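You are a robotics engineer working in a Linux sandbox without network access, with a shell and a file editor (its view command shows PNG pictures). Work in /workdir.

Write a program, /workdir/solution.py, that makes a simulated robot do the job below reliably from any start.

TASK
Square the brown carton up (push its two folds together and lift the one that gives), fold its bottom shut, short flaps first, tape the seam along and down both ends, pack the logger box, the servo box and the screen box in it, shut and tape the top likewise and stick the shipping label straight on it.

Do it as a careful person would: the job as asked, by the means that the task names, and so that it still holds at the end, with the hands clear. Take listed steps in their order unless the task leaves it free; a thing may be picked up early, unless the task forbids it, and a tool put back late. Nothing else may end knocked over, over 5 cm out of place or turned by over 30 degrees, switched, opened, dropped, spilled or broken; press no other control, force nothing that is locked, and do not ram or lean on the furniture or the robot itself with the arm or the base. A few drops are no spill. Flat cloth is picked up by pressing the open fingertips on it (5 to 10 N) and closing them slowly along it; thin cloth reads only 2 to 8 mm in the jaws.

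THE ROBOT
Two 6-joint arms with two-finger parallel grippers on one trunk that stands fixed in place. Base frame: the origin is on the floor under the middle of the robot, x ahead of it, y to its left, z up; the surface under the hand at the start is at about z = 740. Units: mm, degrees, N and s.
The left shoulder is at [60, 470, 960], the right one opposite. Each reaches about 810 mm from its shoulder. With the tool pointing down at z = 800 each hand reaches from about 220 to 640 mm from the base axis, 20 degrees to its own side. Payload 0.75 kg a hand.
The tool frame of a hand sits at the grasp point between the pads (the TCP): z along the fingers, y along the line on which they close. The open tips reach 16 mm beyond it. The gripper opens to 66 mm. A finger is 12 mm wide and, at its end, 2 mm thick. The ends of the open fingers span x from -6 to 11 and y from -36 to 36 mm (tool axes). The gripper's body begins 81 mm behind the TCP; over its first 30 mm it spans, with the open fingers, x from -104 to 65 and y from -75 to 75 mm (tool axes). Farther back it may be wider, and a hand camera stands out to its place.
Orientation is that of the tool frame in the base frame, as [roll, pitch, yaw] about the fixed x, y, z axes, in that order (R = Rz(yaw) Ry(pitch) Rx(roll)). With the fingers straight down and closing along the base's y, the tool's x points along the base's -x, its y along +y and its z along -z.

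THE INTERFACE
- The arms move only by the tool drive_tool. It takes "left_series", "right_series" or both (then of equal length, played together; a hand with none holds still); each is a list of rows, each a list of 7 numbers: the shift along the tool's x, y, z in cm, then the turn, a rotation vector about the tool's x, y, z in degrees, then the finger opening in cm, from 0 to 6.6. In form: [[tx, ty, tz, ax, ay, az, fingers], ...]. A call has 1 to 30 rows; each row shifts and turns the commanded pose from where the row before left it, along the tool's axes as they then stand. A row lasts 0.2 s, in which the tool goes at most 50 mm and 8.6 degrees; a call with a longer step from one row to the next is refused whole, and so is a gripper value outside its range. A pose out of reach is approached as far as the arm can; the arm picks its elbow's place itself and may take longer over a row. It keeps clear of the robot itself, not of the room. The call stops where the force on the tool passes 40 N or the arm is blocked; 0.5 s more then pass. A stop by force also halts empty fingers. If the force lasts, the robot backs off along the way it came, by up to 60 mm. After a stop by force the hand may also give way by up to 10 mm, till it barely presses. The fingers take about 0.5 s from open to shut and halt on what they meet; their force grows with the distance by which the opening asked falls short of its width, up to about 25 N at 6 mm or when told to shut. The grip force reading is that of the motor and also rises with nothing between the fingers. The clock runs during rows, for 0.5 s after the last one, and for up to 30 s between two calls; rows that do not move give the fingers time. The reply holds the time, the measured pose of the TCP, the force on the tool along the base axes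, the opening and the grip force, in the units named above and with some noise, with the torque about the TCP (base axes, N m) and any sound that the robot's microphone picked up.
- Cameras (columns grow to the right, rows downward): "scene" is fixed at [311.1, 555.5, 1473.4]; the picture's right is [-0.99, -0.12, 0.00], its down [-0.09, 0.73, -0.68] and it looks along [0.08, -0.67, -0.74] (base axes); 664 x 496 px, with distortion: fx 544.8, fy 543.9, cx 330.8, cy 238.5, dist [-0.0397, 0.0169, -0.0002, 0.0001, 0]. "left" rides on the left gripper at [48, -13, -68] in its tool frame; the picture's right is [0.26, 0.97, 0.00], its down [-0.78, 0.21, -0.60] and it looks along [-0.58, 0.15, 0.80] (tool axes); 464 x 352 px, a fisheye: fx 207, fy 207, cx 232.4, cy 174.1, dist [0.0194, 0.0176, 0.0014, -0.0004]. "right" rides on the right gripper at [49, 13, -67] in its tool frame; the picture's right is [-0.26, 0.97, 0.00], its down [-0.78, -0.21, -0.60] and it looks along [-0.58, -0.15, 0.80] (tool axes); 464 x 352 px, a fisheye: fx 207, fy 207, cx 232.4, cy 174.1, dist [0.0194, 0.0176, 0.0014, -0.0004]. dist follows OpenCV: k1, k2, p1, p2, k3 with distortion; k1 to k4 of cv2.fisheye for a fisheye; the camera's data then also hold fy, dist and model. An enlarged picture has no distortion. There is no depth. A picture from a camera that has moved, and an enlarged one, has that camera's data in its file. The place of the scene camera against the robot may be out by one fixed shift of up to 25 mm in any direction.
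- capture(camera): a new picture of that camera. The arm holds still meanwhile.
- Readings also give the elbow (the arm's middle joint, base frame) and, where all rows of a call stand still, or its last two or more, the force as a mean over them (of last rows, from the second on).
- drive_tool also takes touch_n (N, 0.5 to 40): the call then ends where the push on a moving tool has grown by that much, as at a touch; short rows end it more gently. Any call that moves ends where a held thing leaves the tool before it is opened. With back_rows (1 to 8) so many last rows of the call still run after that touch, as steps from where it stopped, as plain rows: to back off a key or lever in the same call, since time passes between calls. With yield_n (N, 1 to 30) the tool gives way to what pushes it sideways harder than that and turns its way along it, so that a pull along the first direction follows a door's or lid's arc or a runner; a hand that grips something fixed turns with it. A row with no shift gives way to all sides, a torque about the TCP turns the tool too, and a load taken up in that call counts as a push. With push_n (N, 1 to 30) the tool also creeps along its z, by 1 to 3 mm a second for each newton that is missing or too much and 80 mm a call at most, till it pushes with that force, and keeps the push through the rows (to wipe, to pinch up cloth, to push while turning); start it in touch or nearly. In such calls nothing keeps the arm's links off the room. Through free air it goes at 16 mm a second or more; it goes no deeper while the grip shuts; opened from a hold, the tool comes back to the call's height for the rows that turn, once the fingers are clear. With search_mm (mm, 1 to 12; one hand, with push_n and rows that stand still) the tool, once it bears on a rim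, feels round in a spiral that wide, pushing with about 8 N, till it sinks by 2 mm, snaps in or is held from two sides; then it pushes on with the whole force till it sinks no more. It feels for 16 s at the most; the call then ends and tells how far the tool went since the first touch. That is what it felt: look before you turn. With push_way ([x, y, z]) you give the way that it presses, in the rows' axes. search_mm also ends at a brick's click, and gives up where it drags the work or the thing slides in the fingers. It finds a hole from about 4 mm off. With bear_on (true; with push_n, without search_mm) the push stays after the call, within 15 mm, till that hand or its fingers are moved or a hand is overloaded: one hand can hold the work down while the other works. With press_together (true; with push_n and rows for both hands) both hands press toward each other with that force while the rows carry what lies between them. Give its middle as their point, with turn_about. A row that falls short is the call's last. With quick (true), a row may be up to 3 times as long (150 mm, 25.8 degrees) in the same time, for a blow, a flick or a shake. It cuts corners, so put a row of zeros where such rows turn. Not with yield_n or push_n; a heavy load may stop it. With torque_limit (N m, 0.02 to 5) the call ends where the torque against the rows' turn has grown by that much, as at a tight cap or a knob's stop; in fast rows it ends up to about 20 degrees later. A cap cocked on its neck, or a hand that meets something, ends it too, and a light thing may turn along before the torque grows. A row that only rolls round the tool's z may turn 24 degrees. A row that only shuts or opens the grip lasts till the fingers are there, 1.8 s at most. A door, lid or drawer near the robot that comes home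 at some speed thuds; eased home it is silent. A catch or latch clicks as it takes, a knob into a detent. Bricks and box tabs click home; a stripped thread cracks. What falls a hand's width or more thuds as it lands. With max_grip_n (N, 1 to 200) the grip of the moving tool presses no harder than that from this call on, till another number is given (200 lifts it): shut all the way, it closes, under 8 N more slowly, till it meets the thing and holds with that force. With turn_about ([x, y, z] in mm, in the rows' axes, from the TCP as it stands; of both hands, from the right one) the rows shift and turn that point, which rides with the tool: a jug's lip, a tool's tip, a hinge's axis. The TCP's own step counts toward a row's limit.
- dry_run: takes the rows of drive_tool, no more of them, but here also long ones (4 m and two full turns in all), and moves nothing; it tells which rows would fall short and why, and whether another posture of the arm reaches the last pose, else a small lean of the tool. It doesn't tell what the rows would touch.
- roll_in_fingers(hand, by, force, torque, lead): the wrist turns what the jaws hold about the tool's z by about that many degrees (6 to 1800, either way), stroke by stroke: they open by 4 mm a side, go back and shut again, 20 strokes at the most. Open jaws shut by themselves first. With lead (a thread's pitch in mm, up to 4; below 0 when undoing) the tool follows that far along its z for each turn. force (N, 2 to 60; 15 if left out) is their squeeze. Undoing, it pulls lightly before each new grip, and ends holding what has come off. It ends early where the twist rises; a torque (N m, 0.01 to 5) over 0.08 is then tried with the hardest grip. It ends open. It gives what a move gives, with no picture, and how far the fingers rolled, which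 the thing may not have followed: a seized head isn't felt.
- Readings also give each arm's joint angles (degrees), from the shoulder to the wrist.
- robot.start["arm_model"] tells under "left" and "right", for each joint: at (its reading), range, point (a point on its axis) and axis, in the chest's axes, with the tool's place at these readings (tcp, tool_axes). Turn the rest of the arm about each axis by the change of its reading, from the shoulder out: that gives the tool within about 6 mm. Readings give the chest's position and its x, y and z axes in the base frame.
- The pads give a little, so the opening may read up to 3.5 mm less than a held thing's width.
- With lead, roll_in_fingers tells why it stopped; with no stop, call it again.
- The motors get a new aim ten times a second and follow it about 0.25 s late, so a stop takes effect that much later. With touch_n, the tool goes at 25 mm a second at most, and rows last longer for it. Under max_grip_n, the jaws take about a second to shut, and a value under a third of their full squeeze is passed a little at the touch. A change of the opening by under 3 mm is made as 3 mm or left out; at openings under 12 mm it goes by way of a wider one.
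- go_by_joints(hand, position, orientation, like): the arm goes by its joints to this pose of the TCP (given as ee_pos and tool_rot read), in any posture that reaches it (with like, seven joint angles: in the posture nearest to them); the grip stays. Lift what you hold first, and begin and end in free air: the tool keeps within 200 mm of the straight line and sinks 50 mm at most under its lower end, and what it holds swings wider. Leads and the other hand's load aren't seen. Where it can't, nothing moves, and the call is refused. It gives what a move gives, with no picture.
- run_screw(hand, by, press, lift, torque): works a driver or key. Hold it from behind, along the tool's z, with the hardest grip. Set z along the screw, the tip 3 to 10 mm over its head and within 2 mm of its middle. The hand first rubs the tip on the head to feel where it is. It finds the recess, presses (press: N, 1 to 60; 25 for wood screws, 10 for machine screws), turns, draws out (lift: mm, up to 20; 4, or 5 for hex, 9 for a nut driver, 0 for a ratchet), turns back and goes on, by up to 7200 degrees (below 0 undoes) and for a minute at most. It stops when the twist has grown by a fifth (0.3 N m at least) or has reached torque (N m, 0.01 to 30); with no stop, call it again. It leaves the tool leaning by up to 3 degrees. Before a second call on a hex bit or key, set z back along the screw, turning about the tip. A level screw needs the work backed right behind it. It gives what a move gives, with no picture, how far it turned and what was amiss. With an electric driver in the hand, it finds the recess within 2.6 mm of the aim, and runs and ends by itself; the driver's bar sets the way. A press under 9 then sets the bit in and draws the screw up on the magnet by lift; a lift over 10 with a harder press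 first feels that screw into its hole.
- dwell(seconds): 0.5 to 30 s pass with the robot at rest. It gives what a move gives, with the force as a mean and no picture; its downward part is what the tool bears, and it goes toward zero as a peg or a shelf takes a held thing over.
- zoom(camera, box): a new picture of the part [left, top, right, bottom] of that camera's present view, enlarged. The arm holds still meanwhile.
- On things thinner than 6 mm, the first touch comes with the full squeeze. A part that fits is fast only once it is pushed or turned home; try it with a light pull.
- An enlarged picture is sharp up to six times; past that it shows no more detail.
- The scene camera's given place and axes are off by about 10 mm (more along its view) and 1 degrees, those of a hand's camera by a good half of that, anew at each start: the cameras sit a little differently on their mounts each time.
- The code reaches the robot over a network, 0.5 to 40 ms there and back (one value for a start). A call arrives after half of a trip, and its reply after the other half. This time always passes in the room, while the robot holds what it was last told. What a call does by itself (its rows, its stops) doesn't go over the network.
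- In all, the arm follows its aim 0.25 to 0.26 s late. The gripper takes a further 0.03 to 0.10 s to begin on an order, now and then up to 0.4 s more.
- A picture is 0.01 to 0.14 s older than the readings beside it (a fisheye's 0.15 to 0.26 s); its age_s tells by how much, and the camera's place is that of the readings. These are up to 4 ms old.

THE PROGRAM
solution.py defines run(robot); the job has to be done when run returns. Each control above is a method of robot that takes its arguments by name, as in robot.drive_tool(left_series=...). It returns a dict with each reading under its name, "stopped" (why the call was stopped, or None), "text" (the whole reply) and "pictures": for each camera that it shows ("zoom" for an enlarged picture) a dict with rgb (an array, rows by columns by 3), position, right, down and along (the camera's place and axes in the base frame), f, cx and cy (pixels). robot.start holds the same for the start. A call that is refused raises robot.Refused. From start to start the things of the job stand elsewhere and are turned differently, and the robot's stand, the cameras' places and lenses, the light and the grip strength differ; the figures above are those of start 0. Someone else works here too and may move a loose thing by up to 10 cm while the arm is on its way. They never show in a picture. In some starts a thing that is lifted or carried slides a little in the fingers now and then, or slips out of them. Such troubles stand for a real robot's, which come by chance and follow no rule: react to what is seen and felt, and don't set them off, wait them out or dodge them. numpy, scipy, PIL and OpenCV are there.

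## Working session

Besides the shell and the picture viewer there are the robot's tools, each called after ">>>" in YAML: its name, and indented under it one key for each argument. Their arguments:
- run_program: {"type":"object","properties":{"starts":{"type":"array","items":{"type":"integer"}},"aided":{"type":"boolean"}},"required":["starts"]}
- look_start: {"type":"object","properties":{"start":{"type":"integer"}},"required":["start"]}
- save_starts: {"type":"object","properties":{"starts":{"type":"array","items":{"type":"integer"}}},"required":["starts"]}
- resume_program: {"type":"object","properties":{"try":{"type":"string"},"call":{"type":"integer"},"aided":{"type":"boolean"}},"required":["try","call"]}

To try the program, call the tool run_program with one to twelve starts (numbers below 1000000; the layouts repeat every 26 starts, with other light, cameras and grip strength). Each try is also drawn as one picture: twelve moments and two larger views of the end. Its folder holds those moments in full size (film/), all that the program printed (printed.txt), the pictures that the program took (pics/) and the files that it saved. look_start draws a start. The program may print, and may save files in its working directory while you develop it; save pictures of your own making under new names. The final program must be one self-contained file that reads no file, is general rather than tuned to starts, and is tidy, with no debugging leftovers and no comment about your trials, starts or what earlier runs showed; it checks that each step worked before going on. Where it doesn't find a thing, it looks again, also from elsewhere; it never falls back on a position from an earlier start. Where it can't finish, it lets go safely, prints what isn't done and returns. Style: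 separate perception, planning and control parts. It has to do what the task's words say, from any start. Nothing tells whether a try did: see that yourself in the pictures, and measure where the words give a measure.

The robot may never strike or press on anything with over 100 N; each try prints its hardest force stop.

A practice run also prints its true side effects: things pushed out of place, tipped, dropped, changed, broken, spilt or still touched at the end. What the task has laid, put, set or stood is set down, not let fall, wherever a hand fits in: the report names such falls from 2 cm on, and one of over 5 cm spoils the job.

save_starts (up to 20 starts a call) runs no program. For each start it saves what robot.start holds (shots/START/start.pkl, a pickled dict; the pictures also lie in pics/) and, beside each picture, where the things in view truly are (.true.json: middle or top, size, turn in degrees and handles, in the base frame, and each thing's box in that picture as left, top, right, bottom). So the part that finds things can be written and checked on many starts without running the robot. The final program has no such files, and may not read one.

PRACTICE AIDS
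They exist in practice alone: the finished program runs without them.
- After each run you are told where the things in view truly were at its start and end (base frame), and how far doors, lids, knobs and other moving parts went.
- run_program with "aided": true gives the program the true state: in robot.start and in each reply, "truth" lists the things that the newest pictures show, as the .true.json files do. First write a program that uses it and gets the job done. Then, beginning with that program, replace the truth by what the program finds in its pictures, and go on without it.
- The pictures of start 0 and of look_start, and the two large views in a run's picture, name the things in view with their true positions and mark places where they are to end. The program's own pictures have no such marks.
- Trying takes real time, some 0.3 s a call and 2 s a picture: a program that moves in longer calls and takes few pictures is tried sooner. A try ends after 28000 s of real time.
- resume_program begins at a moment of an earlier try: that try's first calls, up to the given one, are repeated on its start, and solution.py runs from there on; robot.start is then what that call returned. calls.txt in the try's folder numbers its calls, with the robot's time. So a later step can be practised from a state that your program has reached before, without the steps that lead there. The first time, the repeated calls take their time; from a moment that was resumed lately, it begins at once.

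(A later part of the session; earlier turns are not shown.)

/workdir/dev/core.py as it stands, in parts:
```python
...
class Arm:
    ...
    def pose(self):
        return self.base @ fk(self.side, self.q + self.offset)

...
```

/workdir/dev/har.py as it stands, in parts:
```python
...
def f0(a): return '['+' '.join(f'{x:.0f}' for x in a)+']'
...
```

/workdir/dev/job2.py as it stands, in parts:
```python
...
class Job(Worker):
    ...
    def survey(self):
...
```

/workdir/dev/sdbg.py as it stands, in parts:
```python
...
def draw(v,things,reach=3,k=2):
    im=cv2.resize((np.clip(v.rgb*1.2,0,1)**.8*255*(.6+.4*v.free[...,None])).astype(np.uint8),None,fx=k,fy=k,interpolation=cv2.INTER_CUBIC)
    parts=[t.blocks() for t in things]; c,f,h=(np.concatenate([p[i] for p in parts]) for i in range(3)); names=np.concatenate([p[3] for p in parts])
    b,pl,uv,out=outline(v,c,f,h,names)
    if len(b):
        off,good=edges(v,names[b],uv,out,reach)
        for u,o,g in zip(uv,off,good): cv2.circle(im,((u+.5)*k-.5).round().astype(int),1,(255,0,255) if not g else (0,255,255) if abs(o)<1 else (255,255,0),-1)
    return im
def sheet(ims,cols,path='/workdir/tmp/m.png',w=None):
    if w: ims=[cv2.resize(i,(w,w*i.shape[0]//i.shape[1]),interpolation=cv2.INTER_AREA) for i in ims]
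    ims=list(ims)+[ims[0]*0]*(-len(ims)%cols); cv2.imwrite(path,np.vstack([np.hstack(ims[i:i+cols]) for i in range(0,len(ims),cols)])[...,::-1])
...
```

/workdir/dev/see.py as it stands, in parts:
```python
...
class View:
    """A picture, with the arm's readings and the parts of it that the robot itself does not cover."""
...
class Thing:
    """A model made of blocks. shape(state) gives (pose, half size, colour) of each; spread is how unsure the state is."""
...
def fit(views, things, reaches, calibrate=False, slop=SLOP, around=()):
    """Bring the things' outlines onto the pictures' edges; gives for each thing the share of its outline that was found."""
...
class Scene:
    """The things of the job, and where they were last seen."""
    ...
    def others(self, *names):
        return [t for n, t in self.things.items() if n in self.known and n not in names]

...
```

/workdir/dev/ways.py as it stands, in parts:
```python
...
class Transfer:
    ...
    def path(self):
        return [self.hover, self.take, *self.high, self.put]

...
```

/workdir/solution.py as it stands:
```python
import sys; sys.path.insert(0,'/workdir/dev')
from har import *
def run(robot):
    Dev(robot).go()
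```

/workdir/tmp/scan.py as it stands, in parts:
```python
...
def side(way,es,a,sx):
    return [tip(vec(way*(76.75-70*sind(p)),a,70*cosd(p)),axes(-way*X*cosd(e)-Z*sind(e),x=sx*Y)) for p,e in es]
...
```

```bash
cd /workdir && cut -c1-230 runs/094_start0/log.txt
```

```text
[0 0s] ===== finding the things
[48 55s] left [-0.3 -0.7 0.3 1.7 -0.4 -4.4 0.0 -0.0 0.0 0.6 0.3] [3.7 -2.9 -14.7 -0.1 -0.8 0.0] right [-0.3 -0.3 -0.4 -0.0 1.4 4.2 -0.1 -0.1 0.9 -0.4 0.6] [-0.3 1.2 -14.0 -0.2 -0.5 -0.2]
[48 55s]   see carton [323.1 -45.1 -94.8 2.6] share 0.82 c[318.2 -119.1 746.3] fw[324 -44 744] u-94.5/-0.00 vz-0.00 th2.0 bot - -0 0 - top 0 -0 0 -
[48 55s]   see label [535.0 -323.8 2.9] share 0.59 err [-4.0 -2.8 -0.1] z815 t0
[48 55s]   see tape gun [454.4 -503.8 3.5] share 0.48 err [-3.6 -2.8 0.5] z769 t0
[48 55s]   see logger box [541.1 143.6 64.0] share 0.55 err [-0.9 0.6 1.0] z760 t0
[48 55s]   see servo box [602.6 -198.5 50.6] share 0.47 err [-2.4 -2.5 -0.4] z757 t0
[48 55s]   see screen box [520.0 -32.0 73.4] share 0.47 err [0.0 -1.0 -1.6] z755 t0
[48 55s] SAVED 1 call 48
[48 55s] ===== making room
[48 55s] left []
[48 55s] grips [-122.7 0.0 12.9] [0.7 0.0 -0.7] [271.5 0.0 20.0] [0.9 0.0 -0.3]
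[48 55s] enter left 45 [39.9 27.6 115.3 82.6 37.1 -35.0]
[50 64s] enter right 34 [18.5 1.4 141.9 34.8 33.4 -95.4]
[54 67s]   see carton [322.7 -45.4 -94.5 2.7] share 0.70 c[318.2 -119.0 746.2] fw[324 -44 744] u-94.4/-0.00 vz0.00 th2.0 bot - -0 0 0 top 0 -0 0 0
[59 74s] beside | L [333 83 753] e[-0 0 -0 0 0 0] F[-3 2 -1] g0 | R [300 -322 760] e[-1 0 0 -0 0 0] F[1 1 -0] g0
[61 77s] clamped | L [328 73 753] e[-4 -4 -0 0 0 -0] F[1 5 1] g0 | R [299 -314 759] e[-3 2 -1 -0 0 0] F[-0 -4 -4] g0
[62 80s] carried | L [325 204 761] e[-5 -4 1 -0 0 -1] F[0 4 -4] g0 | R [327 -185 768] e[-3 2 0 0 0 1] F[0 -4 0] g0
[69 89s]   see carton [334.2 81.3 -91.0 2.5] share 0.72 c[333.9 9.2 746.4] fw[334 84 744] u-90.1/0.00 vz0.00 th2.0 bot -0 -0 0 0 top 0 - 0 0
[69 89s] stage screen box right [430.0 -380.0 755.0] room 40.70 tilt 30.00 z 877.86
[70 91s] enter right 41 [36.8 46.3 69.1 26.1 42.7 -52.5]
[73 94s]   see screen box [524.3 -28.9 74.2] share 0.66 err [4.3 2.1 -0.8] z755 t0
[76 98s] at box | R [524 -33 767] e[1 -0 -1 0 0 0] F[-11 -8 -0] g66
[77 100s] gap 47.40
[79 106s]   in hand screen box [5.3 1.9 12.2] tilt 1 gap 47.40 
[82 111s] put | R [428 -382 768] e[2 -1 0 0 -0 -0] F[-1 0 -1] g47
[85 115s]   see screen box [427.0 -379.9 13.0] share 1.00 err [-2.0 0.1 0.0] z755 t0
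[85 115s] left []
[85 115s] SAVED 2 call 85
[85 115s] ===== squaring the carton
[86 117s] enter left 45 [21.5 18.0 132.0 80.1 44.0 -47.6]
[87 119s] enter right 43 [24.7 17.3 133.3 84.9 41.4 -48.1]
[91 123s]   see carton [337.5 83.0 -89.4 2.4] share 0.82 c[333.9 9.2 746.3] fw[334 84 744] u-90.1/-0.00 vz0.00 th2.0 bot -0 -0 0 0 top 0 - 0 0
[94 128s] tip on table 0.40 1.43
[116 146s] pushed -52 | L [338 213 751] e[2 25 3 1 0 5] F[3 22 6] g0 | R [345 -180 759] e[5 -43 -1 -2 -1 -6] F[10 -28 1] g0
[116 146s]    true c[336.2 16.0 746.8] fw[335 91 745] u-89.3/-0.01 vz0.00 th2.0 bot -0 -0 0 0 top 0 - 0 0
[117 148s] lifted | L [338 213 752] e[2 25 3 1 0 5] F[3 22 6] g0 | R [341 -178 778] e[1 -41 -6 -3 -0 -6] F[7 -25 -10] g0
[117 148s]    true c[333.9 16.8 756.1] fw[334 91 745] u-90.0/-0.01 vz0.00 th9.2 bot 0 0 0 0 top 0 - 0 0
[118 149s] STOP stopped in row 3 (left hand): the force on the tool passed its limit at 43 N (the readings are from after the 
[119 154s] STOP stopped in row 23 (right hand): the force on the tool passed its limit at 40 N (the readings are from after th
[119 154s] upright | L [344 219 752] e[4 6 0 0 -0 1] F[-2 0 1] g0 | R [380 -100 889] e[0 0 0 0 0 0] F[4 3 2] g0
[119 154s]    true c[356.6 60.2 811.2] fw[353 98 746] u-82.7/0.01 vz0.02 th59.6 bot 0 0 0 0 top 1 - 0 0
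[120 157s] FAILED squaring the carton: the right hand cannot reach [339.  85. 856.]
```

```bash
cd /workdir && cut -c1-200 runs/094_start8/log.txt | tail -62; echo; cut -c1-200 runs/094_start25/log.txt | grep -v "^  " | tail -22; grep -n "line" runs/094_start25/log.txt | head
```

```text
[48 57s]   see carton [423.9 -113.0 -89.3 2.5] share 0.94 c[424.4 -187.0 746.4] fw[423 -112 744] u-89.1/0.00 vz0.00 th2.0 bot 0 -0 0 0 top - - 0 -
[48 57s]   see label [611.5 -223.4 -27.7] share 0.72 err [-0.5 -0.4 0.3] z815 t0
[48 57s]   see tape gun [572.4 -477.2 1.9] share 0.50 err [0.4 -1.2 0.9] z769 t0
[48 57s]   see logger box [315.5 211.8 105.3] share 0.52 err [-1.5 -1.2 0.3] z760 t0
[48 57s]   see servo box [456.3 182.7 3.3] share 0.56 err [0.3 2.7 0.3] z757 t0
[48 57s]   see screen box [609.4 69.1 54.1] share 0.66 err [1.4 2.1 0.1] z755 t0
[48 57s] SAVED 1 call 48
[48 57s] ===== making room
[48 57s] stage logger box left [310.0 460.0 760.0] room 35.23 tilt 0.00 z 825.00
[48 57s] enter left 35 [45.3 14.9 115.6 -0.0 49.5 -29.4]
[50 64s]   see logger box [316.9 208.3 104.3] share 1.00 err [-0.1 -4.7 -0.7] z760 t0
[56 72s] at box | L [317 209 779] e[-0 0 -1 0 0 0] F[6 -4 -3] g66
[57 74s] gap 52.70
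[59 79s]   in hand logger box [4.3 -0.5 20.0] tilt 0 gap 52.70 
[61 82s] put | L [310 459 780] e[0 -1 0 -0 0 -0] F[-2 0 4] g53
[64 86s]   see logger box [306.6 458.2 -2.0] share 0.90 err [1.6 0.2 0.0] z760 t0
[64 86s] stage servo box left [490.0 430.0 757.0] room 59.46 tilt 0.00 z 819.00
[64 86s] enter left 59 [35.9 35.3 81.8 -0.0 62.9 39.2]
[67 89s]   see servo box [459.6 178.9 3.2] share 0.91 err [3.6 -1.1 0.2] z757 t0
[72 96s] at box | L [459 180 774] e[-0 1 -0 0 0 0] F[-3 3 -3] g64
[73 98s] gap 46.70
[74 102s]   in hand servo box [2.6 -1.0 17.5] tilt 1 gap 46.70 
[77 105s] put | L [489 431 775] e[-1 1 1 0 0 0] F[4 0 1] g47
[80 109s]   see servo box [487.8 429.7 -5.5] share 0.76 err [1.8 -0.3 -0.5] z757 t0
[80 109s] left []
[80 109s] grips [-122.7 0.0 12.9] [0.7 0.0 -0.7] [271.5 0.0 20.0] [0.9 0.0 -0.3]
[81 111s] enter left 45 [40.4 40.5 88.7 67.9 36.5 -11.2]
[83 114s] enter right 53 [1.4 18.5 115.3 26.9 49.2 -107.6]
[87 118s]   see carton [424.7 -112.5 -88.9 2.5] share 0.87 c[424.5 -187.1 746.2] fw[423 -112 744] u-89.1/-0.00 vz-0.00 th2.0 bot 0 -0 0 0 top - -0 0 0
[92 125s] beside | L [422 16 752] e[-0 0 -0 0 0 0] F[4 -3 -3] g0 | R [430 -389 760] e[0 0 -0 0 0 -0] F[5 -0 -2] g0
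[94 128s] clamped | L [420 10 752] e[-2 -0 -1 -0 0 -0] F[6 2 -1] g0 | R [431 -382 760] e[1 1 0 0 -0 -0] F[4 -7 -2] g0
[95 133s] carried | L [323 205 759] e[-7 -3 -2 0 0 -0] F[-0 5 -4] g0 | R [330 -185 768] e[-0 1 -0 -0 -0 0] F[-1 -6 -2] g0
[102 141s]   see carton [329.8 80.1 -89.9 2.5] share 0.97 c[330.0 7.3 746.4] fw[330 82 744] u-89.7/0.00 vz0.00 th2.0 bot 0 -0 0 0 top 0 - 0 0
[102 141s] drag screen box left [-80.8 58.9 0.0] tilt 40.00
[103 144s] enter left 40 [36.1 51.5 59.9 -0.0 28.7 0.0]
[106 147s]   see screen box [613.6 65.6 53.8] share 1.00 err [5.6 -1.4 -0.2] z755 t0
[111 153s] pressed | L [607 71 783] e[-2 2 -5 0 1 -0] F[6 -5 -4] g20
[112 157s] dragged | L [525 133 781] e[-4 5 -6 1 1 0] F[-2 1 -1] g20
[115 161s]   see screen box [508.5 150.0 47.0] share 0.54 err [7.5 -6.0 -1.0] z755 t0
[115 161s] stage screen box left [550.0 310.0 755.0] room 49.13 tilt 0.00 z 815.00
[115 161s] enter left 49 [35.5 48.1 58.5 -0.0 73.4 82.5]
[118 165s]   see screen box [504.7 155.2 48.4] share 1.00 err [3.7 -0.8 0.4] z755 t0
[122 170s] at box | L [504 155 771] e[-0 0 1 -0 0 -0] F[2 -2 -1] g66
[123 172s] gap 47.90
[124 176s]   in hand screen box [1.3 -1.4 16.5] tilt 0 gap 47.90 
[126 178s] put | L [551 310 773] e[1 -0 3 -0 0 -0] F[-9 2 -0] g48
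[129 182s]   see screen box [551.0 308.6 -18.4] share 1.00 err [1.0 -0.4 -0.4] z755 t0
[129 182s] left []
[129 182s] SAVED 2 call 129
[129 182s] ===== squaring the carton
[130 184s] enter left 43 [22.4 17.0 133.9 82.7 42.9 -48.7]
[132 188s] enter right 44 [24.1 17.6 132.6 83.2 42.3 -47.7]
[135 190s]   see carton [333.6 83.3 -89.5 2.4] share 0.79 c[330.1 7.3 746.3] fw[330 82 744] u-89.7/-0.00 vz0.00 th2.0 bot 0 -0 0 0 top 0 - 0 0
[137 194s] tip on table 0.66 -1.15
[154 208s] pushed -46 | L [334 213 751] e[2 21 2 0 -0 3] F[0 24 11] g0 | R [342 -182 756] e[6 -38 -1 -3 0 -5] F[4 -27 -0] g0
[154 208s]    true c[332.1 15.0 747.3] fw[331 90 745] u-89.3/-0.01 vz-0.00 th2.2 bot 0 -0 0 0 top 0 - 0 0
[155 210s] lifted | L [334 213 751] e[2 21 2 0 -0 3] F[-0 24 11] g0 | R [341 -179 782] e[6 -36 0 -2 -0 -5] F[7 -22 -8] g0
[155 210s]    true c[332.2 16.5 760.3] fw[331 90 745] u-89.3/-0.01 vz0.00 th12.2 bot 0 -0 0 0 top 0 - 0 0
[156 211s] STOP stopped in row 3 (left hand): the force on the tool passed its limit at 43 N (the readings are from after the 
[158 218s] upright | L [338 217 751] e[3 4 -0 -0 0 1] F[1 4 2] g0 | R [361 -13 902] e[20 5 4 1 -1 -5] F[-11 -10 21] g0
[158 218s]    true c[342.9 101.5 821.3] fw[344 94 747] u-85.0/-0.03 vz-0.00 th97.1 bot 0 -0 0 0 top 1 - 0 0
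[159 221s] FAILED squaring the carton: the right hand cannot reach [340.  84. 856.]

[55 72s] gap 51.70
[56 75s]   in hand logger box [8.8 -2.3 20.9] tilt 0 gap 51.70 
[58 78s] put | L [459 430 781] e[-1 -0 1 -0 -0 0] F[-0 0 0] g52
[61 82s]   see logger box [457.4 429.7 -5.3] share 0.87 err [7.4 1.7 -0.3] z760 t0
[61 82s] left []
[61 82s] grips [-119.2 -85.0 12.9] [0.7 0.0 -0.7] [268.0 -85.0 20.0] [0.9 0.0 -0.3]
[62 83s] enter left 30 [58.3 27.9 114.5 -61.3 -15.9 137.0]
[65 88s] enter right 41 [2.9 13.4 123.9 26.4 49.4 -118.1]
[69 92s]   see carton [399.0 -98.5 -77.5 2.7] share 0.88 c[412.0 -173.3 746.3] fw[396 -100 744] u-77.4/-0.00 vz0.00 th2.0 bot 0 -0 0 0 top 0 - 0 0
[77 102s] beside | L [289 6 754] e[-0 0 1 0 0 0] F[1 -2 -3] g0 | R [378 -385 761] e[3 -0 1 0 -0 -0] F[5 -0 -2] g0
[79 105s] clamped | L [289 -1 753] e[-1 -0 -0 0 0 -0] F[-1 6 -0] g0 | R [373 -377 760] e[-1 1 -0 0 -0 -0] F[1 -7 -1] g0
[80 110s] >> left hand out of reach, approached as far as the arm can: row 18 (row 18: the arm would meet the robot's body; short by 10.0 mm and 1.0 degrees)
[80 110s] carried | L [246 185 760] e[0 0 0 0 0 0] F[4 4 -11] g0 | R [257 -198 767] e[-3 5 -1 -0 -0 -1] F[-5 -16 4] g0
[81 110s] >> left hand out of reach, approached as far as the arm can: row 1 (row 1: the arm would meet the robot's body; short by 9.0 mm and 1.0 degrees)
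[81 110s] >> right hand out of reach, approached as far as the arm can: row 1 (row 1: the arm would meet the robot's body; short by 7.0 mm and 1.0 degrees)
[82 111s] >> left hand out of reach, approached as far as the arm can: row 1 (row 1: the arm would meet the robot's body; short by 29.0 mm and 1.0 degrees)
[82 111s] >> right hand out of reach, approached as far as the arm can: row 1 (row 1: the arm would meet the robot's body; short by 16.0 mm and 1.0 degrees)
[83 112s] >> left hand out of reach, approached as far as the arm can: row 1 (row 1: the arm would meet the robot's body; short by 20.0 mm and 1.0 degrees)
[83 112s] >> right hand out of reach, approached as far as the arm can: row 1 (row 1: the arm would meet the robot's body; short by 17.0 mm and 2.0 degrees)
[84 112s] Traceback (most recent call last):
Refused: it found no way there; nothing moved

35:  File "/workdir/dev/har.py", line 75, in go
38:  File "/workdir/dev/job2.py", line 217, in make_room
41:  File "/workdir/dev/job2.py", line 105, in watch_carton
44:  File "/workdir/dev/job2.py", line 65, in look_from
47:  File "/workdir/dev/job2.py", line 30, in travel
50:  File "/workdir/dev/job2.py", line 30, in <genexpr>
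53:  File "/workdir/dev/core.py", line 286, in jump
56:  File "/workdir/dev/har.py", line 33, in call
59:  File "/workdir/dev/core.py", line 268, in call
```

```bash
cd /workdir && ls runs/094_start0 runs/094_start0/film | head -40; sed -n '115,121p' runs/094_start0/calls.txt | cut -c1-700
```

```text
runs/094_start0:
calls.txt
eyes.pkl
film
film.png
key_1.pkl
key_2.pkl
log.txt
pics
printed.txt
solution.py
state_1.pkl
state_2.pkl
views.pkl

runs/094_start0/film:
00_0s.png
01_12s.png
02_31s.png
03_42s.png
04_55s.png
05_67s.png
06_88s.png
07_98s.png
08_111s.png
09_123s.png
10_145s.png
11_157s.png
115 145.4 s drive_tool
116 146.2 s drive_tool
117 148.3 s drive_tool
118 149.2 s drive_tool
119 154.3 s drive_tool
120 157.2 s drive_tool
```

```bash
cd /workdir && cat > dev/sdbg2.py <<'E'
from har import *
from sdbg import draw, sheet, classes
def load(run,upto=None,fresh=False):
    d=glob.glob(f'/workdir/runs/{run}')[0]; eyes=pickle.load(open(d+'/eyes.pkl','rb')) if os.path.exists(d+'/eyes.pkl') else pickle.load(open(sorted(glob.glob(d+'/state_*.pkl'))[0],'rb'))['eyes']; out=[]
    if fresh:
        for e in eyes.values(): e.shift=np.zeros(6); e.arm.errors=np.zeros(11); e.gain=np.ones(3)
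    with open(d+'/views.pkl','rb') as f:
        while True:
            try: r=pickle.load(f)
            except EOFError: break
            if upto and r['n']>upto: break
            e=eyes[r['side']]; e.arm.q,e.arm.gap=r['q'],r['gap']; v=View(e,cv2.imdecode(r['raw'],1),r['other']); v.n,v.truth,v.things=r['n'],r['truth'],{n:Thing(*t) for n,t in r['things'].items()}; out.append(v)
    return eyes,out
E
cat > tmp/c1.py <<'E'
import sys; sys.path.insert(0,'/workdir/dev')
from sdbg2 import *
eyes,V=load(sys.argv[1],49,True); S=Scene(); t=time.time(); print(len(V),S.survey(V),time.time()-t)
np.set_printoptions(precision=2)
for v in V: print(v.n,v.eye.arm.side[0],f0(v.pose.p),v.slop)
print(np.median(np.abs(fit.last['error'])),np.bincount(fit.last['whose']),fit.last['tried'])
d=np.sqrt(np.diag(fit.last['cov'])); sp=fit.last['span']
for h,e in eyes.items(): print(h,e.arm.errors,e.shift,'\n   sd',d[sp[e.arm]],d[sp[e]])
sheet([draw(v,S.others()) for v in V[:9]],3,w=640)
sheet([draw(v,S.others()) for v in V[9:]],3,'/workdir/tmp/m2.png',w=640)
E
python3 tmp/c1.py 094_start0
```

```text
18 [] 5.510724306106567
4 l [575 232 1002] [-0.44  0.31 -0.24  0.18 -0.03 -0.47]
8 l [561 247 923] [ 0.73 -0.22  0.79 -0.2   0.03  0.31]
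11 l [297 233 904] [ 0.01  0.93 -0.64  0.25  0.05 -0.08]
14 l [270 56 983] [-0.18  0.76  0.93 -0.15  0.03  0.32]
17 l [148 -71 980] [ 0.49 -0.52  0.58  0.18 -0.17 -0.4 ]
20 l [348 -3 1007] [-0.81 -0.89 -0.73 -0.17  0.14  0.23]
22 l [379 144 1009] [-1.09 -0.42 -0.58 -0.08  0.3   0.08]
24 l [315 273 1047] [ 1.27 -0.1   0.1  -0.02 -0.34  0.18]
26 l [192 478 1051] [ 0.01  0.15 -0.19  0.09  0.01  0.01]
29 r [426 -507 970] [ 0.54 -0.83 -0.55 -0.02 -0.23 -0.37]
31 r [189 -371 1026] [-0.62 -0.66  0.11 -0.08  0.09  0.31]
34 r [385 -234 982] [ 0.88 -0.21  1.84 -0.17 -0.16  0.44]
37 r [235 -296 999] [-0.4   1.54 -1.5   0.2   0.31 -0.09]
39 r [182 -49 936] [ 0.23 -1.12  0.92 -0.32  0.1   0.06]
41 r [448 -134 1063] [-0.62 -0.33 -1.07 -0.13 -0.01 -0.05]
43 r [423 -251 1052] [-1.24 -0.03  0.48  0.09  0.16 -0.46]
45 r [321 -353 1047] [ 0.95  0.45 -0.38  0.04 -0.13 -0.09]
47 r [285 -453 1049] [ 0.29  1.19  0.19  0.27 -0.06  0.15]
0.36808713097840473 [1160  249  459  262  187  228] [1218.  355.  568.  312.  266.  338.]
left [-0.31 -0.75  0.27  1.69 -0.4  -4.44  0.03 -0.02  0.    0.59  0.33] [  3.65  -2.95 -14.75  -0.09  -0.79   0.03] 
   sd [0.2  0.19 0.14 0.06 0.04 0.59 2.33 1.79 0.95 0.1  0.12] [0.37 0.62 0.62 0.05 0.06 0.59]
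right [-0.35 -0.33 -0.44 -0.05  1.38  4.23 -0.09 -0.11  0.91 -0.39  0.56] [ -0.34   1.18 -13.97  -0.21  -0.52  -0.24] 
   sd [0.2  0.15 0.1  0.05 0.06 0.59 2.3  1.79 0.77 0.08 0.11] [0.38 0.59 0.49 0.06 0.06 0.59]
```

```bash
cd /workdir && cat runs/007_start0/solution.py | cut -c1-220; head -12 runs/094_start0/calls.txt; head -8 runs/007_start0/calls.txt
```

```text
import sys; sys.path.insert(0,'/workdir/dev')
from base import *
def run(robot):
    b=Bot(robot); rng=np.random.default_rng(1)
    b.joints('left',A(300,350,1050),DOWN); b.joints('right',A(300,-400,1050),DOWN)
    sc=b.cap('scene')
    c=A(*b.T('brown carton back wall')['centre'])+A(0,75,0)
    b.zoomat(sc,'scene',c,130)
    data=[]
    for h,s in (('left',1),('right',-1)):
        n=0
        while n<22:
            p=A(rng.uniform(260,480),c[1]+rng.uniform(-100,100)+s*60,rng.uniform(830,980))
            z=unit(A(rng.uniform(-.5,.5),rng.uniform(-.5,.5)-s*.3,-1))
            R=frame(z,x=Rz(rng.uniform(-130,130))@A(-1,0,0))
            q=ik(h,p,R)
            if not q: continue
            q=q[0]
            if abs(q[3])>100 or abs(q[5])>160 or q[4]>120 or q[4]<15 or q[2]<30 or q[1]>60: continue
            al=R@A(-.58,.15*s,.8); cp=p+R@A(48,-13*s,-68)
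            if al@unit(c-cp)<.93: continue
            try: b.joints(h,p,R,like=[q[0],q[1],0,*q[2:]])
            except robot.Refused as e: print(e); continue
            b.move(**{h:(None,None)},hold=1)
            r=b.call('capture',camera=h); n+=1
            data.append(dict(h=h,r={k:v for k,v in b.r.items() if k not in('text','truth')},pic=r['pictures'][h]))
        b.joints(h,A(300,380*s,1050),DOWN)
    pickle.dump(dict(data=data,truth=b.truth,model=robot.start['arm_model']),open('calib.pkl','wb'))
1 1.1 s drive_tool
2 2.3 s go_by_joints
3 4.1 s go_by_joints
4 4.1 s capture
5 5.6 s go_by_joints
6 7.1 s go_by_joints
7 9.6 s go_by_joints
8 9.6 s capture
9 12.4 s go_by_joints
10 15.2 s go_by_joints
11 15.2 s capture
12 17.9 s go_by_joints
1 1.9 s go_by_joints
2 3.1 s go_by_joints
3 3.1 s capture
4 3.1 s zoom
5 5.2 s go_by_joints
6 6.0 s drive_tool
7 6.1 s capture
8 8.1 s go_by_joints
```

View /workdir/tmp/m.png

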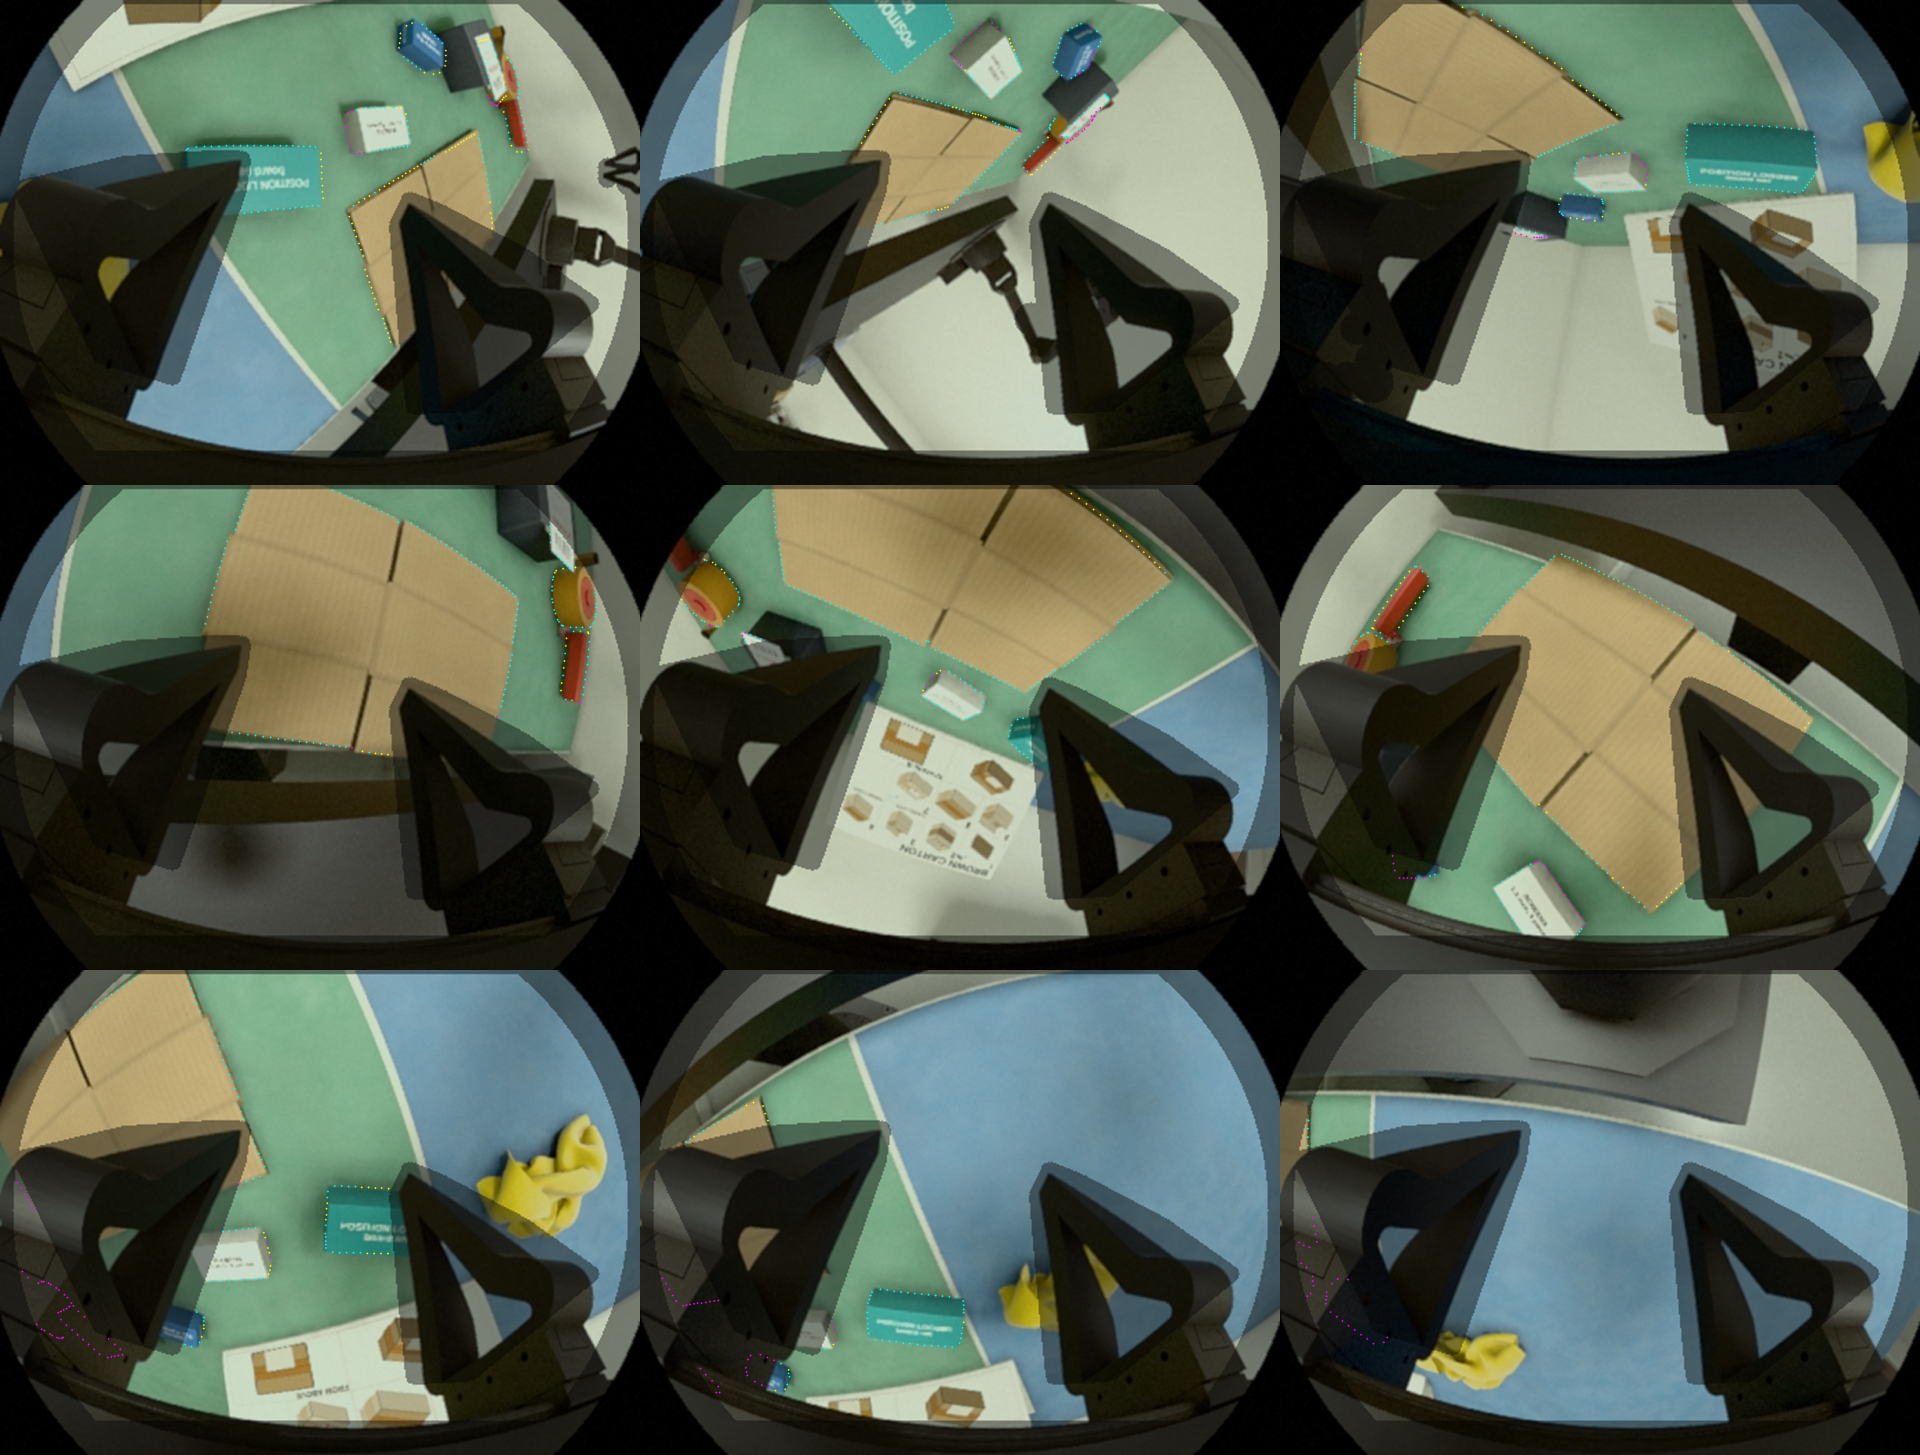

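```bash
cd /workdir && ls runs/094_start8/film && cat > tmp/v.py <<'E'
import sys; sys.path.insert(0,'/workdir/dev')
from sdbg2 import *
eyes,V=load(sys.argv[1]); ns=[int(a) for a in sys.argv[2:]]
sel=[min(V,key=lambda v:abs(v.n-n)) for n in ns]; print([v.n for v in sel])
sheet([draw(v,list(v.things.values())) for v in sel],min(3,len(sel)),w=600)
E
python3 tmp/v.py 094_start8 106 115 118
```

```text
00_0s.png
01_19s.png
02_29s.png
03_47s.png
04_71s.png
05_89s.png
06_102s.png
07_122s.png
08_148s.png
09_176s.png
10_195s.png
11_221s.png
[106, 115, 118]
```

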